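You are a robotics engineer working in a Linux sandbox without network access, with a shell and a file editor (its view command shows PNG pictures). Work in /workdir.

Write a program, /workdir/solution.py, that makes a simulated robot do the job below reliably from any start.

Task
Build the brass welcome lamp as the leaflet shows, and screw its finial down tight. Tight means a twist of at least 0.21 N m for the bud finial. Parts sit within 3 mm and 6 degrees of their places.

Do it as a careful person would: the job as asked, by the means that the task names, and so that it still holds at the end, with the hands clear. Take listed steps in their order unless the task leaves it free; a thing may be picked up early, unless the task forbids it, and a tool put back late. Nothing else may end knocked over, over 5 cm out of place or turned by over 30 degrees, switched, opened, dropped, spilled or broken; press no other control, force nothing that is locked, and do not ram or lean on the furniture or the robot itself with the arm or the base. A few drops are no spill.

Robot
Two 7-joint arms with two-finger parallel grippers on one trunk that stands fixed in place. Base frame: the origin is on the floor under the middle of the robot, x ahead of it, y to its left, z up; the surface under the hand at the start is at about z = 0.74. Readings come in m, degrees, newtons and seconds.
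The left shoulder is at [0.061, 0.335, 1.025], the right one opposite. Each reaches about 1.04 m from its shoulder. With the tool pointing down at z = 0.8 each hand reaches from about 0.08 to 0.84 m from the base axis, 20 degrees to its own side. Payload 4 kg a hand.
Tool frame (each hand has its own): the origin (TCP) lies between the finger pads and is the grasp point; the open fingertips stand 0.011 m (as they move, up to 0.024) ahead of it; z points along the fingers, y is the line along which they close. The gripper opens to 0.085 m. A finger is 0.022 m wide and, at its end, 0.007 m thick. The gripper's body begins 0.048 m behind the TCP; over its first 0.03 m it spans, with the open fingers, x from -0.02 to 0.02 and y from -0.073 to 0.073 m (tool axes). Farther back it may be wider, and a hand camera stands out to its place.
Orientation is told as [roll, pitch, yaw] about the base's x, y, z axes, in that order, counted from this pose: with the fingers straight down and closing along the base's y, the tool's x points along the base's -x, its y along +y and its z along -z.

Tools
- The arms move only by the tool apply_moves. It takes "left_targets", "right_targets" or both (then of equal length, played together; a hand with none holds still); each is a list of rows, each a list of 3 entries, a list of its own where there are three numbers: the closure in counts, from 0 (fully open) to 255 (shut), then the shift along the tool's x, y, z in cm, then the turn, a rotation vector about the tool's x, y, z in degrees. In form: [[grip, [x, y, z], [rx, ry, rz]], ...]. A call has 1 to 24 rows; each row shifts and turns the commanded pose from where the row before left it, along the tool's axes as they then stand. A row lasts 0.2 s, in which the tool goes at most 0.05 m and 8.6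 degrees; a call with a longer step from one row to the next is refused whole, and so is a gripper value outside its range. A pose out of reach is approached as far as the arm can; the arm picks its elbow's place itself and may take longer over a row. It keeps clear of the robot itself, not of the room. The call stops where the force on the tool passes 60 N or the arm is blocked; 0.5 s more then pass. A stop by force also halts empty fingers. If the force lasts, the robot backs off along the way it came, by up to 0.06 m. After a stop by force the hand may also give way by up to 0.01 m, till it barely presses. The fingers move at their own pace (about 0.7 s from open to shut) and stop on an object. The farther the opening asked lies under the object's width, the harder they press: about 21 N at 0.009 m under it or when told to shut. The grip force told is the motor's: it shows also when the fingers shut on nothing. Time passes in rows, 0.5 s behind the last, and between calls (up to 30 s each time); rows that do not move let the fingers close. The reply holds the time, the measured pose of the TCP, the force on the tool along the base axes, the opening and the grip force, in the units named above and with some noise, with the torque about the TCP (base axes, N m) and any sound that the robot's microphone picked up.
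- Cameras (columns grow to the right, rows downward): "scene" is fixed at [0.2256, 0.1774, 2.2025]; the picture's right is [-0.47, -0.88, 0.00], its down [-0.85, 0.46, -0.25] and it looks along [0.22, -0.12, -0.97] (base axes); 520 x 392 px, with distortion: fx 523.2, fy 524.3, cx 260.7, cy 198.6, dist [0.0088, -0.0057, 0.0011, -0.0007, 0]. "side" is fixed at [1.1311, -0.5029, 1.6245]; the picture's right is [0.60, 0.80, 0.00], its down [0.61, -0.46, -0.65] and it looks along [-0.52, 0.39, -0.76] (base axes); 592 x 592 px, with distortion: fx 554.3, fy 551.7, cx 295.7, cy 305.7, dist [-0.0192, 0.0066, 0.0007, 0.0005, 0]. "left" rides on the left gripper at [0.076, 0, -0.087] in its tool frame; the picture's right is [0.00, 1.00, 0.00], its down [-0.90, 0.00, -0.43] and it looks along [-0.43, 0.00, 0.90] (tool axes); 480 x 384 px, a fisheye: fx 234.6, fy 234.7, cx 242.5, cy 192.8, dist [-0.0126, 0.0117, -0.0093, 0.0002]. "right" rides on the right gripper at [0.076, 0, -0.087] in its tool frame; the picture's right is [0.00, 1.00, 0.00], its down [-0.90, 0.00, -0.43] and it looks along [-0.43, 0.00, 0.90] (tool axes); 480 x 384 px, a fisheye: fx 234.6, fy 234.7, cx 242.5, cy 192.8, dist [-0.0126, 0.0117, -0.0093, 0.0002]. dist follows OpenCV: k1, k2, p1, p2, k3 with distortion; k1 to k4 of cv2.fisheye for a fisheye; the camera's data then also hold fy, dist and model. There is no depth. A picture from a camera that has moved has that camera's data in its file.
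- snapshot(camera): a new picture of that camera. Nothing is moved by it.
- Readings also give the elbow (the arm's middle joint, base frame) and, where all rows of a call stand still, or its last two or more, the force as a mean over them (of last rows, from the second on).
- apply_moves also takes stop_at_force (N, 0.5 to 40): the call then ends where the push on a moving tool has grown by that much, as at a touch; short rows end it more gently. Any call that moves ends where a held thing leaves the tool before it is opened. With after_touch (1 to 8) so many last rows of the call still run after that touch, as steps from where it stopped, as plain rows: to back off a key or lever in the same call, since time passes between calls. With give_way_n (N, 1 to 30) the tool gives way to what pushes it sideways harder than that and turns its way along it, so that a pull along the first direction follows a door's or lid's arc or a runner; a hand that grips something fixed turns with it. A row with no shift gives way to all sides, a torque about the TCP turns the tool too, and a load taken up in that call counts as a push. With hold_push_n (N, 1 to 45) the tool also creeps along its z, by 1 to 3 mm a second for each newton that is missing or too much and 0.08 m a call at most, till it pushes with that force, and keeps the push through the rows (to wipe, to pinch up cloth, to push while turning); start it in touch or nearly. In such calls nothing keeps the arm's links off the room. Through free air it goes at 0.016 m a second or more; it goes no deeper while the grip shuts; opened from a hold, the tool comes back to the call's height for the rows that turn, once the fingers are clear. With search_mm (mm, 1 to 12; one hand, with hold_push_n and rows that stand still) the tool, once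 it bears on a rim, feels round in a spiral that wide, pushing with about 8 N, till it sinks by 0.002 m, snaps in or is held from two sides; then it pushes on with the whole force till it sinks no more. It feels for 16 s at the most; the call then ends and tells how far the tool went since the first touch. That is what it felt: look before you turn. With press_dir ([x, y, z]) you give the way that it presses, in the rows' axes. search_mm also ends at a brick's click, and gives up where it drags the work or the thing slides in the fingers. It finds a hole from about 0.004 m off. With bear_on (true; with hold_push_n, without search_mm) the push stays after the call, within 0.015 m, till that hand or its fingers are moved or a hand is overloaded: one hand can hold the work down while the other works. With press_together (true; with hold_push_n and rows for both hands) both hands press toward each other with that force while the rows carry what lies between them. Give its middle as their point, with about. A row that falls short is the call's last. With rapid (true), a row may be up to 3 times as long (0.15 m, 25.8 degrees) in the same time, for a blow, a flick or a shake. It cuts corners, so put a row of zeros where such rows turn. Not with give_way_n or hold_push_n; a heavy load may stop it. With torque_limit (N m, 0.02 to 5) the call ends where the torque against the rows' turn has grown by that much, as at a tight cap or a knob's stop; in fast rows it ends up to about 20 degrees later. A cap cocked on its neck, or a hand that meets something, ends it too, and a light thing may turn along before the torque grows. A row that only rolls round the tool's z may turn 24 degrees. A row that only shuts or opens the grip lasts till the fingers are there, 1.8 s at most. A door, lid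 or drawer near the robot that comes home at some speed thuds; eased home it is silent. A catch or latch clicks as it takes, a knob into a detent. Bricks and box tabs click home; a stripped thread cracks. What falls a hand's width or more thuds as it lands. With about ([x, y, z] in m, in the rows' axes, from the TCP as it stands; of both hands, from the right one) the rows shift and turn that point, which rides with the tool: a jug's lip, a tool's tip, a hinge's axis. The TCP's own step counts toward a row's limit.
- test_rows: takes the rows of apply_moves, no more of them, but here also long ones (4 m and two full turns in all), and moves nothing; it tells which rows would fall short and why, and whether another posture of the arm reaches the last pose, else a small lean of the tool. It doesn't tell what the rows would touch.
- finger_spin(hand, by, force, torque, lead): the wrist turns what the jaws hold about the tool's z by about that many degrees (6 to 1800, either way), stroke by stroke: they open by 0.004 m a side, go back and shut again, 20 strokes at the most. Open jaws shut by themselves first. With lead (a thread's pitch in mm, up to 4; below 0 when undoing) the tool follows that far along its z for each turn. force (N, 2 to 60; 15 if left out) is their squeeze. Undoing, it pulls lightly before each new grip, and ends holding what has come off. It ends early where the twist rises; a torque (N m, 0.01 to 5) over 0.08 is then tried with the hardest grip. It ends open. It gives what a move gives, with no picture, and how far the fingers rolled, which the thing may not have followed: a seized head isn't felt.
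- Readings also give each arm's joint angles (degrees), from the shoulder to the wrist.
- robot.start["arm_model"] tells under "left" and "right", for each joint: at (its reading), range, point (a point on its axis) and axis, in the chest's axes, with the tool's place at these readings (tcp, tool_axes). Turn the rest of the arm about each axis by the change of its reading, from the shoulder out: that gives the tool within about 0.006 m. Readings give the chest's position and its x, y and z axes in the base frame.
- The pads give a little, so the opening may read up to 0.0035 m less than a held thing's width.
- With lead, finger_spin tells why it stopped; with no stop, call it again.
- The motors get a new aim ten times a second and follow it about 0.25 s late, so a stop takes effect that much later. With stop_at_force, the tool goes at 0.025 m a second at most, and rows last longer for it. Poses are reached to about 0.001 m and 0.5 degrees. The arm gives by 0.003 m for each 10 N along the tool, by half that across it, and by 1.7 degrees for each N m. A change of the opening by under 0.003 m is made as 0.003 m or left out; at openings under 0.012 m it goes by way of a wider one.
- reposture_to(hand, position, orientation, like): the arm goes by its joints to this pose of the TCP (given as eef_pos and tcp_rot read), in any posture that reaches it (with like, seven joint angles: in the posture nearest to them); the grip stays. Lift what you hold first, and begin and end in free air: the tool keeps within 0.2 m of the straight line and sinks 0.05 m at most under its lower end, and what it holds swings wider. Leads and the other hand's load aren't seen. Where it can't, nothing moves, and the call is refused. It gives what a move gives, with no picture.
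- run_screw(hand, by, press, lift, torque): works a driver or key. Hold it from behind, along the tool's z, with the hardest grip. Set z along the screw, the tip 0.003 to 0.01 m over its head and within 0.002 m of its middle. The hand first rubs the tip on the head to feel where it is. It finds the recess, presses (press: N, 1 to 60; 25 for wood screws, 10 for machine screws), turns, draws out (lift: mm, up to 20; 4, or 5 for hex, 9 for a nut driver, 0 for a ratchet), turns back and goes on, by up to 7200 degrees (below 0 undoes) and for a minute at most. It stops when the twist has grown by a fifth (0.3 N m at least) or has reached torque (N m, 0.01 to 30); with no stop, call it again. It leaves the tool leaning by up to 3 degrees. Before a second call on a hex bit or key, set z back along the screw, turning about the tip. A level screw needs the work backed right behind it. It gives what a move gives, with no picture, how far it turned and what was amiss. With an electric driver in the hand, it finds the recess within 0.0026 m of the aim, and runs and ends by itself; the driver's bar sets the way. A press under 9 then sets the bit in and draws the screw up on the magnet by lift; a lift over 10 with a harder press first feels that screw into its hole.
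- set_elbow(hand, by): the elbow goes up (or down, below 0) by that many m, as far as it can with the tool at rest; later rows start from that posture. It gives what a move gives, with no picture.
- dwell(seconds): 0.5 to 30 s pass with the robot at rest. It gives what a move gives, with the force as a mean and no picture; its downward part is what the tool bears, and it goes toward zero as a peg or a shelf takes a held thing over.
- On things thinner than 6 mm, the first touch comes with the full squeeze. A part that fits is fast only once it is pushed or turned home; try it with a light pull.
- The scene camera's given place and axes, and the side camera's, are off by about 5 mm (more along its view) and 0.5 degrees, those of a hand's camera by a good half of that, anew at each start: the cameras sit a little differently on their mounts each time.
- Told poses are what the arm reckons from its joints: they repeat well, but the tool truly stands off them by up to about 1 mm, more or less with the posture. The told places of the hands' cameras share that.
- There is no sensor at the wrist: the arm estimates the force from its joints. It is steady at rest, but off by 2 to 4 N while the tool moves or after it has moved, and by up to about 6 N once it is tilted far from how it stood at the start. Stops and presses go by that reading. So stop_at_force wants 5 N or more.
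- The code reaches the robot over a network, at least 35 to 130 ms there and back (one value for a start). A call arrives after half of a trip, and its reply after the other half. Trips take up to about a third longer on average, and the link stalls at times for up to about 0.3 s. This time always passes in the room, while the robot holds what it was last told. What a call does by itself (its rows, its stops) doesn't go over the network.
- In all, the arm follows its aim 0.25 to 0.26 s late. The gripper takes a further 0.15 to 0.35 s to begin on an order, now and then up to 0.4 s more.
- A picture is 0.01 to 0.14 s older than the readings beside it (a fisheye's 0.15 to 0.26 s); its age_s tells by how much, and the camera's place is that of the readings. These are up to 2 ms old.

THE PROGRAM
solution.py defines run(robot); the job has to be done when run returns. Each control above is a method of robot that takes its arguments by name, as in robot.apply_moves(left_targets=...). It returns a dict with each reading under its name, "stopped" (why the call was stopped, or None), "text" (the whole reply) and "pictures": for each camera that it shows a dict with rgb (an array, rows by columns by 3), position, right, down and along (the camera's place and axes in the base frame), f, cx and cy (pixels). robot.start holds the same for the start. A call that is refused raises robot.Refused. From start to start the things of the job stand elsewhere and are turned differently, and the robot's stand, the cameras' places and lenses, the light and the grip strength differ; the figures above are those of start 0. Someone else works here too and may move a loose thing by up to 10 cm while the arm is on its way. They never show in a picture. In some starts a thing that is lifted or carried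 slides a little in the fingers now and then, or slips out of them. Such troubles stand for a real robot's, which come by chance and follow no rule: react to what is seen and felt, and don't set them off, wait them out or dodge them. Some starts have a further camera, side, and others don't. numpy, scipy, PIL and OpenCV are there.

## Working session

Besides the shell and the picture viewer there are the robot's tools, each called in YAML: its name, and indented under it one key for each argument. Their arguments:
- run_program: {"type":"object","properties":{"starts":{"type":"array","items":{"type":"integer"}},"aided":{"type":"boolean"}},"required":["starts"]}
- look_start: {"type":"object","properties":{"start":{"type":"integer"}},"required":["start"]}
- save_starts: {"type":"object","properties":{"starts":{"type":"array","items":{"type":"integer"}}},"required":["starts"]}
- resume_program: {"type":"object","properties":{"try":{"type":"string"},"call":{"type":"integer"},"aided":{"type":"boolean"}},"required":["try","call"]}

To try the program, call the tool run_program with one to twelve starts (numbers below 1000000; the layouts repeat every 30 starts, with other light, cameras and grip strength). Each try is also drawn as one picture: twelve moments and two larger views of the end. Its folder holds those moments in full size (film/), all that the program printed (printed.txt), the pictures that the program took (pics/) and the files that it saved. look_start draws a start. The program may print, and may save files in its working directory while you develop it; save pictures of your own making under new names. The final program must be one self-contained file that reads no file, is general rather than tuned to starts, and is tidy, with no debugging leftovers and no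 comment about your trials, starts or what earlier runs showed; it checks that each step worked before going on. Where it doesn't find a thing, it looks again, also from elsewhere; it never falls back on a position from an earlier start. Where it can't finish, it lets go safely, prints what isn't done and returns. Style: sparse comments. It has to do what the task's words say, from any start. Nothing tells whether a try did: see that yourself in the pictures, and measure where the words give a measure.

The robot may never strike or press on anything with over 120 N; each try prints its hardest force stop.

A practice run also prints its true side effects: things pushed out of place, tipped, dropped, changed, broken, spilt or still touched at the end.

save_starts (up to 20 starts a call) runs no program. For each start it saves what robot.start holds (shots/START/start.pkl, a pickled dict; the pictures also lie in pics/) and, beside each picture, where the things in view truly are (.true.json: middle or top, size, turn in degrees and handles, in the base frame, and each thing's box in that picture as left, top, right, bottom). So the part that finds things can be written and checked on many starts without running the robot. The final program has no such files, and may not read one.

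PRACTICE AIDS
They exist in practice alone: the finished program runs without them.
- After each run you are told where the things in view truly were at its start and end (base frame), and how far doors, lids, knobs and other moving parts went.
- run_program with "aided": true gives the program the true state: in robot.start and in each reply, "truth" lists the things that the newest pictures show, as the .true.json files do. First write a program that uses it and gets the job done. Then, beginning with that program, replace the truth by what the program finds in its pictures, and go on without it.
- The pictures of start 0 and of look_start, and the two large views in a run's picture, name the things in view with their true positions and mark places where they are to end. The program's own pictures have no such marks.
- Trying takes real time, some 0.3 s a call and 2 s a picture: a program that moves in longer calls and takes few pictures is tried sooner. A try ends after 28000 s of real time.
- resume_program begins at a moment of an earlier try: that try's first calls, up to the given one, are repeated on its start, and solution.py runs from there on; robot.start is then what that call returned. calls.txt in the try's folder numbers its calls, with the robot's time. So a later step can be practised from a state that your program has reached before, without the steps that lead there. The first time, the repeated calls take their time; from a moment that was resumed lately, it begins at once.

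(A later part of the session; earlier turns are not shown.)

```bash
cd /workdir; cat src/g_job.py
```

```text
# ---------------------------------------------------------------- the lamp

Seat = collections.namedtuple('Seat', 'base poses entry keep')
STEPS = [BELL, LARGE_DISH, BALL, HUB, *[ARM] * 6, CAP, SPOOL, SMALL_DISH, FINIAL, *[CUP] * 6]
STACK = [shape for shape in STEPS if shape not in (ARM, CUP)]
LEVEL = dict(zip(STACK, FOOT_DECK + np.cumsum([0] + [shape.high[2] for shape in STACK])))
IN_SLOT = shift(SLOT_AT, 0, HUB_DECK - TENON_DEPTH)
ON_PAD = shift(PEG_AT, 0, PAD_TOP)
SLOT_ORDER = (0, 180, 60, 240, 120, 300)
REACH = 625.0
SURVEY_LEVEL = 1045.0
TRIES = 8

UPRIGHT = np.array([20, 20, 0.3, 0.01, 0.01, 30])
SEATED = np.array([2, 2, 1, 1.5, 1.5, 5])
GRIPPED = np.array([0.6, 1.2, 0.6, 1.0, 1.5, 1.5])
SLIPPED = np.array([6, 1.5, 6, 3, 15, 3])


def lamp_before(foot, shape):
    """The lamp that stands in the way when that shape's turn comes, with arms wherever they might be."""
    steps = STEPS[:len(STEPS) - STEPS[::-1].index(shape) - 1]
    things = [foot] + [Thing(step, above(foot.pose, LEVEL[step])) for step in STACK if step in steps]
    for spin in SPINS[::2]:
        arm = above(foot.pose, LEVEL[HUB]) @ spin @ IN_SLOT
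        things += [Thing(step, pose) for step, pose in ((ARM, arm), (CUP, arm @ ON_PAD)) if step in steps]
    return things


def gap_to_lane(points, start, end):
    way = end - start
    share = np.clip((points - start) @ way / (way @ way + 1e-9), 0, 1)
    return length(points - start - share[..., None] * way)


def outline_of(thing):
    return carry(thing.pose, thing.shape.skin)[:, :2]


def has_moved(thing, pose, distance, angle):
    step = step_between(pose, thing.pose, thing.shape.centre)
    return length(step[:3]) > distance or length(step[3:]) > angle


class Job:
    def __init__(self, robot):
        self.robot = robot
        self.hands = [Hand(robot, 'left'), Hand(robot, 'right')]
        self.furniture, self.loose, self.lamp = [], [], []
        self.table = self.site = None
        self.surveys = 0

    def things(self, *but):
        return [thing for thing in self.furniture + self.loose + self.lamp if thing not in but]

    def on_lamp(self, shape):
        return [thing for thing in self.lamp if thing.shape is shape]

    def other(self, hand):
        return self.hands[hand is self.hands[0]]

    # ------------------------------------------------------------ getting about

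    def surroundings(self, hand):
        return Obstacles(self.things() + [self.other(hand).as_thing()])

    def travel(self, hand, goal):
        poses = route(hand, goal, self.surroundings(hand))
        if poses is None:
            raise Setback(f'no free way for the {hand.name} hand')
        hand.follow(poses)

    def park(self, hand):
        if length(hand.pose[:3, 3] - hand.home[:3, 3]) > 15:
            self.travel(hand, hand.home)
            hand.straighten()

    def wake(self):
        for hand in self.hands:
            hand.send(between(hand.pose, above(hand.pose, max(1090 - hand.pose[2, 3], 0))))
        for hand in sorted(self.hands, key=lambda hand: -hand.pose[1, 3] * hand.side):
            hand.send(between(hand.pose, shift(hand.home[:3, 3] - hand.pose[:3, 3]) @ hand.pose))
            hand.straighten()

    def look_around(self, hand, offsets):
        """Pictures from places near the hand's own, as far as they are free; offsets are sideways and up."""
        start, obstacles, views = hand.pose, self.surroundings(hand), []
        margin = min(obstacles.clearance(hand, start, hand.opening, hand.held) - 1, 6) if hand.posture(start) is not None else 6
        for aside, up in offsets:
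            for share in (1.0, 0.5):
                poses = between(hand.pose, shift(unit(start[:3, 1] * [1, 1, 0]) * aside * share + up * Z) @ start, 12.0)
                if obstacles.allow(hand, poses, margin):
                    hand.follow(poses)
                    break
            views.append(hand.look())
        return views

    # ------------------------------------------------------------ knowing where things are

    def survey(self):
        views, self.surveys = [], self.surveys + 1
        stagger = (0, 35, -35)[(self.surveys - 1) % 3]
        for hand in self.hands:
            self.park(self.other(hand))
            hand.set_opening(FULL_OPENING)
            lanes = np.array([530, 380, 230, 80]) + stagger
            for x, yaw, ys in ((480, 90, lanes), (600, 270, lanes[::-1])):
                for y in ys:
                    self.travel(hand, shift(x, y * hand.side, SURVEY_LEVEL) @ turn(Z, yaw * hand.side) @ DOWN)
                    views.append(hand.look())
        first = self.table is None
        if first:
            for hand in self.hands:
                hand.camera.balance([view.rgb for view in views if view.camera is hand.camera])
            calibrate(views, [], (14, 10, 6, 3, 2, 1.5))
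        *self.table, self.furniture = find_furniture(views)
        if len(self.lamp) == 1:
            self.lamp = []
        if self.lamp:
            self.find_lamp(views)
        wanted = {shape: count - len(self.on_lamp(shape)) for shape, count in KIT.items()}
        parts = find_parts(views, *self.table, self.furniture, {s: n for s, n in wanted.items() if n}, self.lamp)
        if first:
            calibrate(views, [part for part in parts if part.score > 0.6], (2.5, 1.5, 1.5))
        self.lamp += [Thing(FOOT, shift(*part.pose[:2, 3], TABLE), UPRIGHT) for part in parts if part.shape is FOOT]
        self.loose = [part for part in parts if part.shape is not FOOT]
        note('survey', [(p.shape.name, *p.centre.round().astype(int).tolist(), round(p.score, 2).item(), round(tilt_of(p.pose @ DOWN))) for p in parts], [step_between(h.camera.told, h.camera.pose, np.zeros(3)) for h in self.hands], self.table, [(f.shape.name, f.pose[:2, 3], round(heading(f.pose[:3, 0]))) for f in self.furniture])  #DEV
        if len(parts) < sum(wanted.values()) and (self.surveys % 3 or not self.lamp):
            raise Setback('not all parts were seen')
        return True

    def widest(self):
        return (self.on_lamp(LARGE_DISH) or self.lamp)[0]

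    def shift_lamp(self, way):
        for thing in self.lamp:
            thing.pose = shift(way[0], way[1], 0) @ thing.pose

    def find_lamp(self, views):
        """Looks for the half built lamp all round the place where it stood."""
        widest = self.widest()
        near = best_views(widest, views, 5)
        ways = sorted(lattice((-110, -110, 0), (110, 110, 0), 12.0)[::2], key=length)
        trials = []
        for way in [np.zeros(3), *ways]:
            trial = Thing(widest.shape, shift(way) @ widest.pose, UPRIGHT)
            trials.append((fit(trial, near, coarse=(6, 3), fine=()), trial))
            if trials[-1][0] > 0.5:
                break
        self.shift_lamp(max(trials, key=lambda entry: entry[0])[1].centre - widest.centre)

    def measure(self, thing, views, least, others=None, **options):
        """Fits the thing to the views; where they don't show it, it isn't where it was."""
        before = thing.pose
        others = self.things() if others is None else others
        others = [other for other in others if length(other.centre - thing.centre) < other.shape.radius + 150]
        score = fit(thing, views, others, **options)
        note_fit(sys._getframe(1).f_code.co_name, thing, views, others, score, before)  #DEV
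        if score < least:
            thing.pose = before
            raise Setback(f'the {thing.shape.name} is not where it was expected')
        return score

    def check_hold(self, hand, views):
        """Finds how the part sits in the fingers, also if it has slid."""
        views, held = [view.in_tool_frame() for view in views], hand.held
        slid = Thing(held.shape, held.pose, SLIPPED)
        self.measure(slid, views, 0.25, [], coarse=(9, 6, 4, 3))
        if has_moved(slid, held.pose, 2.5, 4):
            held.pose = slid.pose
        self.measure(held, views, 0.25, [])

    # ------------------------------------------------------------ taking and leaving

    def taking(self, part, lamp=None):
        things = self.things(part) if lamp is None else self.things(part, *self.lamp) + lamp
        return Passage(things, [part], HOVER, 2.5)

    def leaving(self, seat, *but):
        if seat.base is None:
            return Passage(self.things(*but), [], HOVER, 5.0)
        return Passage(self.things(*but, *self.lamp), self.lamp, seat.entry + 14, 5.0)

    def goals(self, seat):
        """The poses that a part may take in the seat, straight under those at which it enters."""
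        base = np.eye(4) if seat.base is None else seat.base.pose
        return [above(base @ pose @ shift(seat.entry * Z), -seat.entry) for pose in seat.poses]

    def grasp(self, plan):
        """Shuts the hand on the part; False if the plan turned out not to suit the way the part lies."""
        hand, part, grip, way = plan
        self.park(self.other(hand))
        self.travel(hand, shift(way * HOVER) @ part.pose @ grip.pose)
        hand.set_opening(grip.opening)
        views = self.look_around(hand, ((20, 0), (-20, 0)))
        self.measure(part, views, 0.3, coarse=(8, 5, 3, 3))
        tool = part.pose @ grip.pose
        if self.taking(part).tightness(hand, tool, way, grip.width, grip.opening) == math.inf:
            return False
        hand.settle(shift(way * HOVER) @ tool, 1.0)
        if hand.feel(shift(way * 7) @ tool, 8, 5.0) or hand.feel(shift(way * 1.5) @ tool, 6, 1.5):
            raise Setback(f'the fingers met something on the way to the {part.shape.name}')
        self.measure(part, views + [hand.look()], 0.3)
        hand.settle(part.pose @ grip.pose, 0.7)
        hand.set_opening(grip.width - 12)
        if not -5 < hand.opening - grip.width < 2.5:
            raise Setback(f'the fingers did not shut on the {part.shape.name}')
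        return True

    def pick(self, plan):
        hand, part, grip, way = plan
        if not self.grasp(plan):
            return False
        self.loose.remove(part)
        hand.held = Thing(part.shape, inverse(hand.pose) @ part.pose, GRIPPED)
        hand.move(shift(way * HOVER) @ hand.pose, 8.0)
        self.check_hold(hand, [hand.look()])
        return True

    def bring(self, hand, seat, grip):
        """Carries the held part over the seat, and tells which of the seat's poses it is to take."""
        leaving = self.leaving(seat)
        _, number = cheapest((abs(heading(hand.pose[:3, 1] @ tool[:3, 1::-1])) / 400, number,
                              [(leaving, hand, tool, Z, grip.width, grip.opening)])
                             for number, tool in enumerate(goal @ inverse(hand.held.pose) for goal in self.goals(seat)))
        if number is None:
            raise Setback(f'the {hand.held.shape.name} cannot be set down as it is held')
        self.travel(hand, above(self.goals(seat)[number] @ inverse(hand.held.pose), leaving.distance))
        return number

    def release(self, hand, grip):
        part = Thing(hand.held.shape, hand.pose @ hand.held.pose)
        hand.held = None
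        hand.set_opening(grip.opening)
        return part

    def put_down(self, hand, seat, grip):
        number = self.bring(hand, seat, grip)
        self.check_hold(hand, [hand.look()])
        tool = self.goals(seat)[number] @ inverse(hand.held.pose)
        hand.move(above(tool, HOVER))
        if hand.feel(above(tool, 5), 8, 5.0):
            raise Setback('the place is not free')
        hand.feel(above(tool, -1.5), 5, 1.0)
        part = self.release(hand, grip)
        part.pose = self.goals(seat)[number]
        self.loose.append(part)
        hand.move(above(hand.pose, HOVER), 12.0)
        self.measure(part, [hand.look()], 0.3, coarse=(6, 4, 3))

    def spots(self, part):
        """Roomy places on the table within easy reach, clear of the lamp and of the foot's way to its site."""
        low, high = self.table
        size = part.shape.radius
        places = lattice(low + size + 25, high - size - 25, 20.0)
        room = cKDTree(np.concatenate([outline_of(thing) for thing in self.things(part)])).query(places)[0] - size
        reach = np.min([length(places - hand.shoulder[:2]) for hand in self.hands], 0)
        cost = 3 * (1 - np.minimum(room, 70) / 70) + ((reach - 480) / 150) ** 4 + length(places - part.centre[:2]) / 500
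        free = (room > 12) & (length(places - self.site) > 165 + size)
        free &= gap_to_lane(places, self.lamp[0].pose[:2, 3], self.site) > 85 + size
        chosen = []
        for place in places[free][np.argsort(cost[free])]:
            if all(length(place - other) > 45 for other in chosen):
                chosen.append(place)
        return [shift(*place, TABLE) for place in chosen[:16]]

    def can_take(self, part, but):
        """Whether a hand will get at the part, with a grip that can stand it upright, when its turn comes."""
        lamp = lamp_before(Thing(FOOT, shift(*self.site, TABLE)), part.shape)
        taking = Passage(self.things(but, *self.lamp) + lamp, [part], HOVER, 3.5)
        grips = [grip for grip in all_grips(part.shape) if tilt_of(part.shape.rests[0] @ grip.pose) < STEEPEST]
        return cheapest(ways_to_take(self.hands, part, grips, taking))[0] < 5

    def set_aside(self, part):
        """Stands the part upright where it is easy to take, or else lays it so that it can be stood up."""
        taking, grips = self.taking(part), all_grips(part.shape)
        for rest in part.shape.rests:
            for spot in self.spots(part):
                seat = Seat(None, [spot @ spin @ rest for spin in SPINS[::2]], 0, None)
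                leaving = self.leaving(seat, part)
                if cheapest(ways_to_carry(self.hands, part, grips, taking, seat.poses, leaving))[1] is None:
                    continue
                seat = seat._replace(poses=[pose for pose in seat.poses if self.can_take(Thing(part.shape, pose), part)])
                _, plan = cheapest(ways_to_carry(self.hands, part, grips, taking, seat.poses, leaving))
                if plan:
                    note('SET ASIDE', part.shape.name, part.centre, 'to', spot[:2, 3], plan.hand.name, plan.grip[1:])  #DEV
                    if self.pick(plan):
                        self.put_down(plan.hand, seat, plan.grip)
                    return
        raise Setback(f'the {part.shape.name} lies where neither hand can take it')

    # ------------------------------------------------------------ making room

    def choose_site(self):
        """The place within both hands' reach to which the foot is most easily slid."""
        here = self.lamp[0].pose[:2, 3]
        fixed = [outline_of(thing) for thing in self.furniture]
        loose = [(outline_of(part), part.shape) for part in self.loose]
        least, best = math.inf, here
        for site in [here, *lattice((self.table[0][0] + 85, -180), (620, 180), 15.0)]:
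            reach = [length(site - hand.shoulder[:2]) for hand in self.hands]
            if max(reach) > REACH + 12 * (site is here) or min(reach) < 440:
                continue
            gaps = [min(gap_to_lane(points, here, site).min() - 78, length(points - site).min() - 95) for points in fixed]
            cost = length(site - here) / 150 + (site is not here) + max(-min(gaps, default=0), 0) * (0.05 if site is here else 1)
            for points, shape in loose:
                if site is not here and gap_to_lane(points, here, site).min() < 76:
                    cost += 1
                elif length(points - site).min() < (125 if shape in STEPS[4:] else 90):
                    cost += 0.6
            if cost < least:
                least, best = cost, site
        return best

    def site_foot(self):
        foot = self.lamp[0]
        here, self.site = foot.pose[:2, 3], self.choose_site()
        note('SITE', here, self.site)  #DEV
        if length(self.site - here) < 1:
            return True
        for part in self.loose:
            if gap_to_lane(outline_of(part), here, self.site).min() < 76:
                self.set_aside(part)
                return False
        way = shift(*(self.site - here), 0)
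        around = Obstacles(self.things(foot))
        there = Passage(self.things(foot), [Thing(FOOT, way @ foot.pose)], HOVER, 5.0)
        options = [(cost, plan, passages + [(there, plan.hand, way @ foot.pose @ plan.grip.pose, plan.way, *plan.grip[1:3])])
                   for cost, plan, passages in ways_to_take(self.hands, foot, GRIPS[FOOT], self.taking(foot))
                   for tool in [foot.pose @ plan.grip.pose]
                   if plan.way is not Z and around.allow(plan.hand, between(tool, way @ tool), 4)]
        _, plan = cheapest(options)
        if plan is None:
            raise Setback('the foot cannot be slid')
        if self.grasp(plan):
            hand, start = plan.hand, plan.hand.pose
            hand.feel(shift(*(self.site - foot.pose[:2, 3]), 0) @ start, 35, 5.0)
            self.shift_lamp(hand.pose[:3, 3] - start[:3, 3])
            hand.set_opening(plan.grip.opening)
            hand.move(shift(plan.way * HOVER) @ hand.pose, 12.0)
            self.measure(foot, self.look_around(hand, ((20, 0), (-20, 0))), 0.3, coarse=(10, 6, 4, 3))
        return False

    def make_room(self):
        """Moves away the parts that the growing lamp would shut in."""
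        for part in list(self.loose):
            if not self.can_take(part, part):
                self.set_aside(part)
                return False
        return True

    # ------------------------------------------------------------ assembling

    def next_seat(self, shape):
        foot, count = self.lamp[0], len(self.on_lamp(shape))
        if shape is ARM:
            return Seat(self.on_lamp(HUB)[0], [turn(Z, SLOT_ORDER[count]) @ IN_SLOT], TENON_DEPTH, None)
        if shape is CUP:
            return Seat(self.on_lamp(ARM)[count], [ON_PAD @ spin for spin in SPINS], ARM.high[2] - PAD_TOP, None)
        spins = SPINS
        if shape is SMALL_DISH:
            slots = heading(self.on_lamp(HUB)[0].pose[:3, 0])
            spins = [turn(Z, slots + angle) for angle in range(30, 390, 60)]
        return Seat(foot, [shift(LEVEL[shape] * Z) @ spin for spin in spins], ROD_TOP - LEVEL[shape],
                    lambda points: points[:, 2] > max(LEVEL[shape] + 2, 160))

    def aim(self, hand, seat):
        """Measures the seat and the held part in the same pictures."""
        views = self.look_around(hand, ((45, 0), (-45, 0), (0, 0)))
        widest = self.widest()
        trial = Thing(widest.shape, widest.pose, UPRIGHT)
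        self.measure(trial, views, 0.15, self.things(widest), coarse=(8, 5, 3), fine=())
        if has_moved(trial, widest.pose, 2.0, 90):
            self.shift_lamp(trial.centre - widest.centre)
        self.measure(seat.base, views, 0.25, keep=seat.keep, fine=(4, 2.5, 1.5, 1.5))
        self.check_hold(hand, views)

    def insert(self, hand, tool, entry):
        """Lowers the held part into its seat, trying places close by while it lands on the rim."""
        ahead = unit(hand.pose[:3, 0] * [1, 1, 0])
        aside = np.cross(Z, ahead)
        for a, b in PECKS:
            line = shift(a * ahead + b * aside) @ tool
            for height in (7, 4.5, 2.5):
                hand.move(above(line, entry + height), 3.0)
            hand.feel(above(hand.pose, -min(entry + 3, 10)), 5, 0.7)
            note('peck', a, b, 'off line', hand.pose[:3, 3] - above(line, entry)[:3, 3])  #DEV
            if hand.pose[2, 3] - tool[2, 3] < entry - 4:
                break
            hand.move(above(hand.pose, 10), 3.0)
        else:
            raise Setback(f'the {hand.held.shape.name} does not go in')
        for _ in range(4):
            if hand.pose[2, 3] - tool[2, 3] > 6:
                hand.feel(above(line, 4), 9, 5.0)
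        hand.feel(above(line, -2.5), 5, 0.7)
        note('seated', hand.pose[:3, 3] - tool[:3, 3])  #DEV
        if hand.pose[2, 3] - tool[2, 3] > 3:
            raise Setback(f'the {hand.held.shape.name} is stuck')

    def add(self, shape):
        seat, plans = self.next_seat(shape), []
        parts = [part for part in self.loose if part.shape is shape]
        if not parts:
            raise Setback(f'no {shape.name} is in sight')
        for part in parts:
            plans.append(cheapest(ways_to_carry(self.hands, part, GRIPS[shape], self.taking(part), self.goals(seat),
                                                self.leaving(seat, part))))
        cost, plan = min(plans, key=lambda entry: entry[0])
        if plan is None:
            self.set_aside(parts[0])
            return False
        hand = plan.hand
        note('ADD', shape.name, plan.part.centre, hand.name, plan.grip[1:], 'cost %.2f' % cost, 'way', plan.way)  #DEV
        if not self.pick(plan):
            return False
        number = self.bring(hand, seat, plan.grip)
        self.aim(hand, seat)
        goal = self.goals(seat)[number]
        tool = goal @ inverse(hand.held.pose)
        if shape is FINIAL:
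            return self.screw_on(hand, tool, seat, plan.grip)
        self.insert(hand, tool, seat.entry)
        part = self.release(hand, plan.grip)
        part.pose, part.spread = goal, SEATED
        self.lamp.append(part)
        hand.move(above(hand.pose, 40), 8.0)
        views = [hand.look()]
        hand.move(above(tool, max(seat.entry + 14, 60)), 12.0)
        views.append(hand.look())
        if shape is HUB:
            self.find_slots(part, views)
        self.measure(part, views, 0.2, fine=(4, 2.5, 1.5, 1.5))
        return True

    def find_slots(self, hub, views):
        trials = [Thing(HUB, hub.pose @ turn(Z, angle), SEATED) for angle in range(0, 60, 4)]
        hub.pose = max(trials, key=lambda trial: fit(trial, views, self.things(hub), fine=(2.5, 1.5))).pose

    def screw_on(self, hand, tool, seat, grip):
        raise SystemExit

    # ------------------------------------------------------------ the whole job

    def recover(self):
        raise SystemExit

    def persist(self, step, *arguments):
        for _ in range(TRIES * 3):
            try:
                if step(*arguments):
                    return
            except Setback as trouble:
                note('SETBACK', trouble)  #DEV
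                if step != self.survey:
                    self.recover()
        raise Setback('too many tries')

    def build(self):
        self.wake()
        self.persist(self.survey)
        self.persist(self.site_foot)
        self.persist(self.make_room)
        for shape in STEPS:
            self.persist(self.add, shape)
        for hand in self.hands:
            self.park(hand)


PECKS = [(0, 0), (1, 0), (-1, 0), (0, 1), (0, -1), (2, 0), (-2, 0), (1.2, 1.2), (-1.2, -1.2), (1.2, -1.2), (-1.2, 1.2)]


def run(robot):
    job = Job(robot)
    try:
        job.build()
    except (Setback, SystemExit) as trouble:
        print('Not done:', trouble, len(job.lamp))
    finally:  #DEV
        note_save(job)  #DEV
```

```bash
cd /workdir; cat src/a_geometry.py src/b_shapes.py
```

```text
"""Builds the brass welcome lamp. Lengths are in mm, angles in degrees, poses are 4x4 matrices."""
import collections
import copy
import functools
import itertools
import math

import cv2
import numpy as np
from scipy import ndimage
from scipy.linalg import block_diag
from scipy.spatial import cKDTree
from scipy.spatial.transform import Rotation

TABLE = 740.0
X, Y, Z = np.eye(3)


# ---------------------------------------------------------------- geometry

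def shift(*offset):
    pose = np.eye(4)
    pose[:3, 3] = np.ravel(offset)
    return pose


def turn(axis, angle):
    pose = np.eye(4)
    pose[:3, :3] = cv2.Rodrigues(np.asarray(axis, float) * math.radians(angle))[0]
    return pose


def inverse(pose):
    back = np.eye(4)
    back[:3, :3] = pose[:3, :3].T
    back[:3, 3] = -pose[:3, :3].T @ pose[:3, 3]
    return back


def carry(pose, points):
    return np.asarray(points) @ pose[:3, :3].T + pose[:3, 3]


def uncarry(pose, points):
    return (np.asarray(points) - pose[:3, 3]) @ pose[:3, :3]


def length(vectors):
    return np.sqrt(np.einsum('...i,...i', vectors, vectors))


def unit(vectors):
    return vectors / (length(vectors)[..., None] + 1e-12)


def heading(vector):
    return math.degrees(math.atan2(vector[1], vector[0]))


def wrap(angle, period=360.0):
    return (angle + period / 2) % period - period / 2


def angle_between(a, b):
    return math.degrees(math.acos(np.clip(unit(a) @ unit(b), -1, 1)))


def rotation_of(pose):
    return np.degrees(Rotation.from_matrix(pose[:3, :3]).as_rotvec())


def nudged(pose, step, pivot):
    """The pose shifted by step[:3] and turned by step[3:] about the pivot, in the outer axes."""
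    return shift(pivot + step[:3]) @ turn(step[3:], 1) @ shift(-pivot) @ pose


def step_between(old, new, centre):
    return np.r_[carry(new, centre) - carry(old, centre), rotation_of(new @ inverse(old))]


def box_distance(points, low, high):
    gap = np.maximum(low - points, points - high)
    return length(np.maximum(gap, 0)) + np.minimum(gap.max(-1), 0)



def lattice(low, high, spacing):
    axes = [np.linspace(a, b, int((b - a) / spacing) + 2) for a, b in zip(low, high)]
    return np.stack(np.meshgrid(*axes), -1).reshape(-1, len(axes))


def between(start, end, step=25.0, winding=0):
    """Poses on the straight way to the end; the turn is split into a tilt and a twist about the vertical."""
    axes, change = shift(-start[:3, 3]) @ start, end @ inverse(start)
    _, _, z, w = Rotation.from_matrix(change[:3, :3]).as_quat()
    twist = wrap(2 * math.degrees(math.atan2(z, w)))
    tilt = rotation_of(turn(Z, -twist) @ change)
    twist -= math.copysign(360, twist) * winding
    way = end[:3, 3] - start[:3, 3]
    count = math.ceil(max(length(way) / step, math.hypot(twist, length(tilt)) / min(8.0, step), 0.1))
    return [shift(start[:3, 3] + share * way) @ turn(Z, share * twist) @ turn(tilt, share) @ axes
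            for share in np.arange(1, count + 1) / count]

# ---------------------------------------------------------------- shapes of the things

class Outline:
    """A closed anticlockwise polygon with a table of signed distances to it."""
    CELL, RIM = 0.25, 10.0

    def __init__(self, corners):
        self.corners = np.array(corners, float)
        self.low = self.corners.min(0) - self.RIM
        self.high = self.corners.max(0) + self.RIM
        axes = [np.arange(a, b + 2 * self.CELL, self.CELL) for a, b in zip(self.low, self.high)]
        grid = np.stack(np.meshgrid(*axes, indexing='ij'), -1)
        nearest, inside = np.full(grid.shape[:2], 1e9), np.zeros(grid.shape[:2], bool)
        for a, b in zip(self.corners, np.roll(self.corners, -1, 0)):
            side, offset = b - a, grid - a
            if max(abs(a[0]), abs(b[0])) > 0.02:
                part = np.clip(offset @ side / (side @ side), 0, 1)
                nearest = np.minimum(nearest, length(offset - part[..., None] * side))
            if side[1]:
                crosses = (a[1] > grid[..., 1]) != (b[1] > grid[..., 1])
                inside ^= crosses & (offset[..., 0] < offset[..., 1] * side[0] / side[1])
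        self.table = np.where(inside, -nearest, nearest).astype(np.float32)

    def distance(self, u, v):
        cu, cv = np.clip(u, self.low[0], self.high[0]), np.clip(v, self.low[1], self.high[1])
        i = ((cu - self.low[0]) / self.CELL + 0.5).astype(int)
        j = ((cv - self.low[1]) / self.CELL + 0.5).astype(int)
        return self.table[i, j] + np.hypot(u - cu, v - cv)


class Turned:
    """A body of revolution about z; a corner's third number is the depth of the lobes there."""

    def __init__(self, profile, lobes=0, x=0.0):
        self.profile = np.array([(*corner, 0)[:3] for corner in profile], float)
        self.lobes, self.x = lobes, x
        self.outline = Outline(self.profile[:, :2])

    def distance(self, points):
        x, y = points[..., 0] - self.x, points[..., 1]
        radius = np.hypot(x, y)
        if self.lobes:
            plain = self.profile[self.profile[:, 2] == 0, 0].max()
            outer, _, depth = self.profile[self.profile[:, 0].argmax()]
            radius = radius - np.cos(self.lobes * np.arctan2(y, x)) * np.interp(radius, (plain, outer), (0, depth))
        return self.outline.distance(radius, points[..., 2])

    def rings(self, count):
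        angle = np.arange(count) * 2 * np.pi / count
        radius = self.profile[:, :1] + self.profile[:, 2:] * np.cos(self.lobes * angle)
        height = np.broadcast_to(self.profile[:, 1:2], radius.shape)
        return np.stack([self.x + radius * np.cos(angle), radius * np.sin(angle), height], -1)

    def edges(self):
        """Both ends of each mesh edge and the normals of the two faces that meet in it."""
        grid = self.rings(96 if self.profile[:, 0].max() > 35 else 48)
        onward, around = np.roll(grid, -1, 0), np.roll(grid, -1, 1)
        normal = unit(np.cross(around - onward, np.roll(around, -1, 0) - grid))
        both = ([grid, around, np.roll(normal, 1, 0), normal], [onward, grid, np.roll(normal, 1, 1), normal])
        edges = np.concatenate([np.stack(part, 2).reshape(-1, 4, 3) for part in both])
        return edges[np.hypot(edges[:, :2, 0] - self.x, edges[:, :2, 1]).max(1) > 0.1]


class Slab:
    """A polygon in x and z drawn out along y."""

    def __init__(self, corners, width, y=0.0):
        self.outline, self.width, self.y = Outline(corners), width, y

    def distance(self, points):
        flat = self.outline.distance(points[..., 0], points[..., 2])
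        across = np.abs(points[..., 1] - self.y) - self.width / 2
        return np.hypot(np.maximum(flat, 0), np.maximum(across, 0)) + np.minimum(np.maximum(flat, across), 0)

    def edges(self):
        corner = np.insert(self.outline.corners, 1, self.y, 1)
        onward, half = np.roll(corner, -1, 0), Y * self.width / 2
        normal = unit(np.cross(Y, onward - corner))
        face = np.broadcast_to(Y, normal.shape)
        parts = ([corner + half, onward + half, normal, face], [onward - half, corner - half, normal, -face],
                 [corner - half, corner + half, np.roll(normal, 1, 0), normal])
        return np.concatenate([np.stack(part, 1) for part in parts])


class Shape:
    """Solids, the ways they rest on a table (roll, pitch), and the turn about z that changes nothing."""

    def __init__(self, name, solids, rests=((0, 0),), period=0.0, marks=()):
        self.name, self.solids, self.period = name, solids, period
        edges = np.concatenate([solid.edges() for solid in solids])
        edges = np.concatenate([edges, np.reshape(marks, (-1, 4, 3))])
        pieces = np.ceil(length(edges[:, 1] - edges[:, 0]) / 2.6).astype(int)
        share = np.concatenate([(np.arange(n) + 0.5) / n for n in pieces])[:, None]
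        edges, pieces = np.repeat(edges, pieces, 0), np.repeat(pieces, pieces)
        points = edges[:, 0] + share * (edges[:, 1] - edges[:, 0])
        bare = self.distance(points) > -0.3
        self.points, self.faces = points[bare], edges[bare, 2:]
        self.along = ((edges[:, 1] - edges[:, 0]) / pieces[:, None])[bare]
        self.sharp = np.einsum('ni,ni->n', self.faces[:, 0], self.faces[:, 1]) < 0.55
        self.brass = (np.hypot(*self.points[:, :2].T) > BORE + 0.5) | (period == 360)
        self.low, self.high = self.points.min(0), self.points.max(0)
        self.centre = (self.low + self.high) / 2
        self.radius = length(self.points - self.centre).max()
        self.skin = self.sample_skin(max(3.0, self.radius / 35))
        self.rests = [self.lying(turn(Y, pitch) @ turn(X, roll)) for roll, pitch in rests]

    def distance(self, points):
        return np.min([solid.distance(points) for solid in self.solids], 0)

    def sample_skin(self, spacing):
        grid = lattice(self.low, self.high, spacing)
        points = np.concatenate([self.points, grid[np.abs(self.distance(grid) + 0.7) < 1.0]])
        return points[np.unique(np.floor(points / spacing), axis=0, return_index=True)[1]]

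    def lying(self, tilt):
        """The pose with that tilt whose lowest point is at height 0 and whose centre is over the origin."""
        centre = carry(tilt, self.centre)
        return shift(-centre[0], -centre[1], -carry(tilt, self.points)[:, 2].min()) @ tilt


def sleeve(profile, lobes=0):
    return Turned([(BORE, 0), *profile, (BORE, profile[-1][1])], lobes)


def slot_rims():
    corners = [(SLOT_AT + a * SLOT_LENGTH / 2, b * SLOT_WIDTH / 2, HUB_DECK)
               for a, b in ((-1, -1), (1, -1), (1, 1), (-1, 1))]
    rims = [carry(turn(Z, angle), corners) for angle in range(0, 360, 60)]
    return [(a, b, Z, unit(np.cross(Z, b - a))) for rim in rims for a, b in zip(rim, np.roll(rim, -1, 0))]


AXIS = 0.01
BORE = 4.5
ROD_RADIUS, ROD_TOP, FOOT_DECK = 4.0, 236.0, 28.0
HUB_DECK, SLOT_AT, SLOT_LENGTH, SLOT_WIDTH = 17.5, 26.5, 15.0, 7.6
TENON_LENGTH, TENON_DEPTH, ARM_WIDTH = 13.6, 13.5, 6.6
PEG_AT, PAD_TOP = 62.2, 28.0
FLIPPED = ((0, 0), (0, 180))

FOOT = Shape('foot', [
    Turned([(AXIS, 0), (65.7, 0), (65.7, 4.8), (58.5, 7.9), (57.5, 15), (25, 22.7), (25, FOOT_DECK), (AXIS, FOOT_DECK)]),
    Turned([(AXIS, 20), (ROD_RADIUS, 20), (ROD_RADIUS, ROD_TOP - 1), (3, ROD_TOP), (AXIS, ROD_TOP)])])
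BELL = Shape('bell sleeve', [sleeve([(22.5, 0), (22.8, 8.4), (16.6, 14.5), (11.6, 27.2), (14.6, 31), (14.8, 35)])],
             FLIPPED + ((0, 107),))
LARGE_DISH = Shape('large dish', [sleeve([(13, 0), (47, 0.8), (60, 4.3), (70.5, 11.2, 2.9), (68.9, 11.5, 2.9), (58, 7),
                                          (44, 3.5), (13, 3), (13, 18)], 16)], FLIPPED, 22.5)
BALL = Shape('ball sleeve', [sleeve([(13, 0), (13, 4), (10.1, 6), (19.2, 13.6), (19.2, 26.4), (10.1, 34), (13, 36),
                                     (13, 40)])], ((0, 0), (0, 90)))
HUB = Shape('hub', [sleeve([(37, 0), (37, 2), (39, 7), (39, 14), (37.7, HUB_DECK), (13.8, HUB_DECK), (13.8, 25)])],
            FLIPPED + ((0, 90),), 60, slot_rims())
CAP = Shape('hub cap', [sleeve([(31.3, 0), (31.5, 7.6), (17.5, 10.8), (13.8, 14)])], FLIPPED)
SPOOL = Shape('spool sleeve', [sleeve([(14, 0), (14, 4), (9, 7.2), (9, 19.4), (11.7, 21), (11.7, 24.6), (9, 26.2),
                                       (9, 38.4), (14, 41.6), (14, 45.6)])], ((0, 0), (0, 90)))
SMALL_DISH = Shape('small dish', [sleeve([(13, 0), (31, 1.5), (40.5, 7), (44.3, 14.6, 2.1), (43, 14.8, 2.1), (38, 9),
                                          (28, 4.5), (13, 3.5), (13, 19.7)], 6)], FLIPPED, 60)
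FINIAL = Shape('finial', [Turned([(4, 0), (14, 0), (14, 3.2), (10.8, 3.4), (16.1, 12), (15.8, 22.8), (4, 37.5),
                                  (0.7, 48), (AXIS, 48), (AXIS, 14), (4, 14)])], ((0, 0), (0, 90), (0, 127)))
CUP = Shape('oil cup', [Turned([(3.7, 0), (10.8, 0), (10.8, 2.5), (7.8, 5.5), (8.5, 9.8), (18, 15.4), (19.4, 26),
                                (17.7, 26), (16.5, 17), (8, 14), (AXIS, 14), (AXIS, 11), (3.7, 11)])],
            FLIPPED + ((0, 60),))
ARM = Shape('arm', [
    Slab([(-6.8, 0), (6.8, 0), (6.8, TENON_DEPTH), (12.6, TENON_DEPTH), (26.4, 21.6), (31.6, 23.4), (58, 17.9),
          (58, 26), (39, 32), (29.4, 33.3), (25.9, 31.8), (13, 20.6), (-6.8, 20.6)], ARM_WIDTH),
    Turned([(AXIS, 16.3), (5.5, 16.5), (10.2, 23), (11, PAD_TOP), (2.6, PAD_TOP), (2.4, 36), (1.5, 37), (AXIS, 37)],
           x=PEG_AT)], ((0, 16), (90, -6), (-90, -6)), 360)
RACK = Shape('rack', [Slab([(-50, 0), (50, 0), (50, 6), (44, 6), (44, 23), (28, 24), (28, 6), (-16.5, 6), (-16.5, 20),
                            (-50, 20)], 240)], period=360)
LEAFLET = Shape('leaflet', [Slab([(0, 0), (190, 0), (165, 258), (157, 258)], 424)], period=360)
PAD = [(-11, -40), (11, -40), (11, 7), (9.8, 9.7), (7, 10.9), (-7, 10.9), (-9.8, 9.7), (-11, 7)]
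PAD_BACK = [(-7.5, -40), (7.5, -40), (7.5, 2), (-7.5, 2)]
FINGERS = Shape('open fingers', [Slab(corners, width, side * y) for side in (-1, 1)
                                 for corners, width, y in ((PAD, 6.6, 45.95), (PAD_BACK, 10, 50.8))])
KIT = {FOOT: 1, BELL: 1, LARGE_DISH: 1, BALL: 1, HUB: 1, ARM: 6, CAP: 1, SPOOL: 1, SMALL_DISH: 1, FINIAL: 1, CUP: 6}
```

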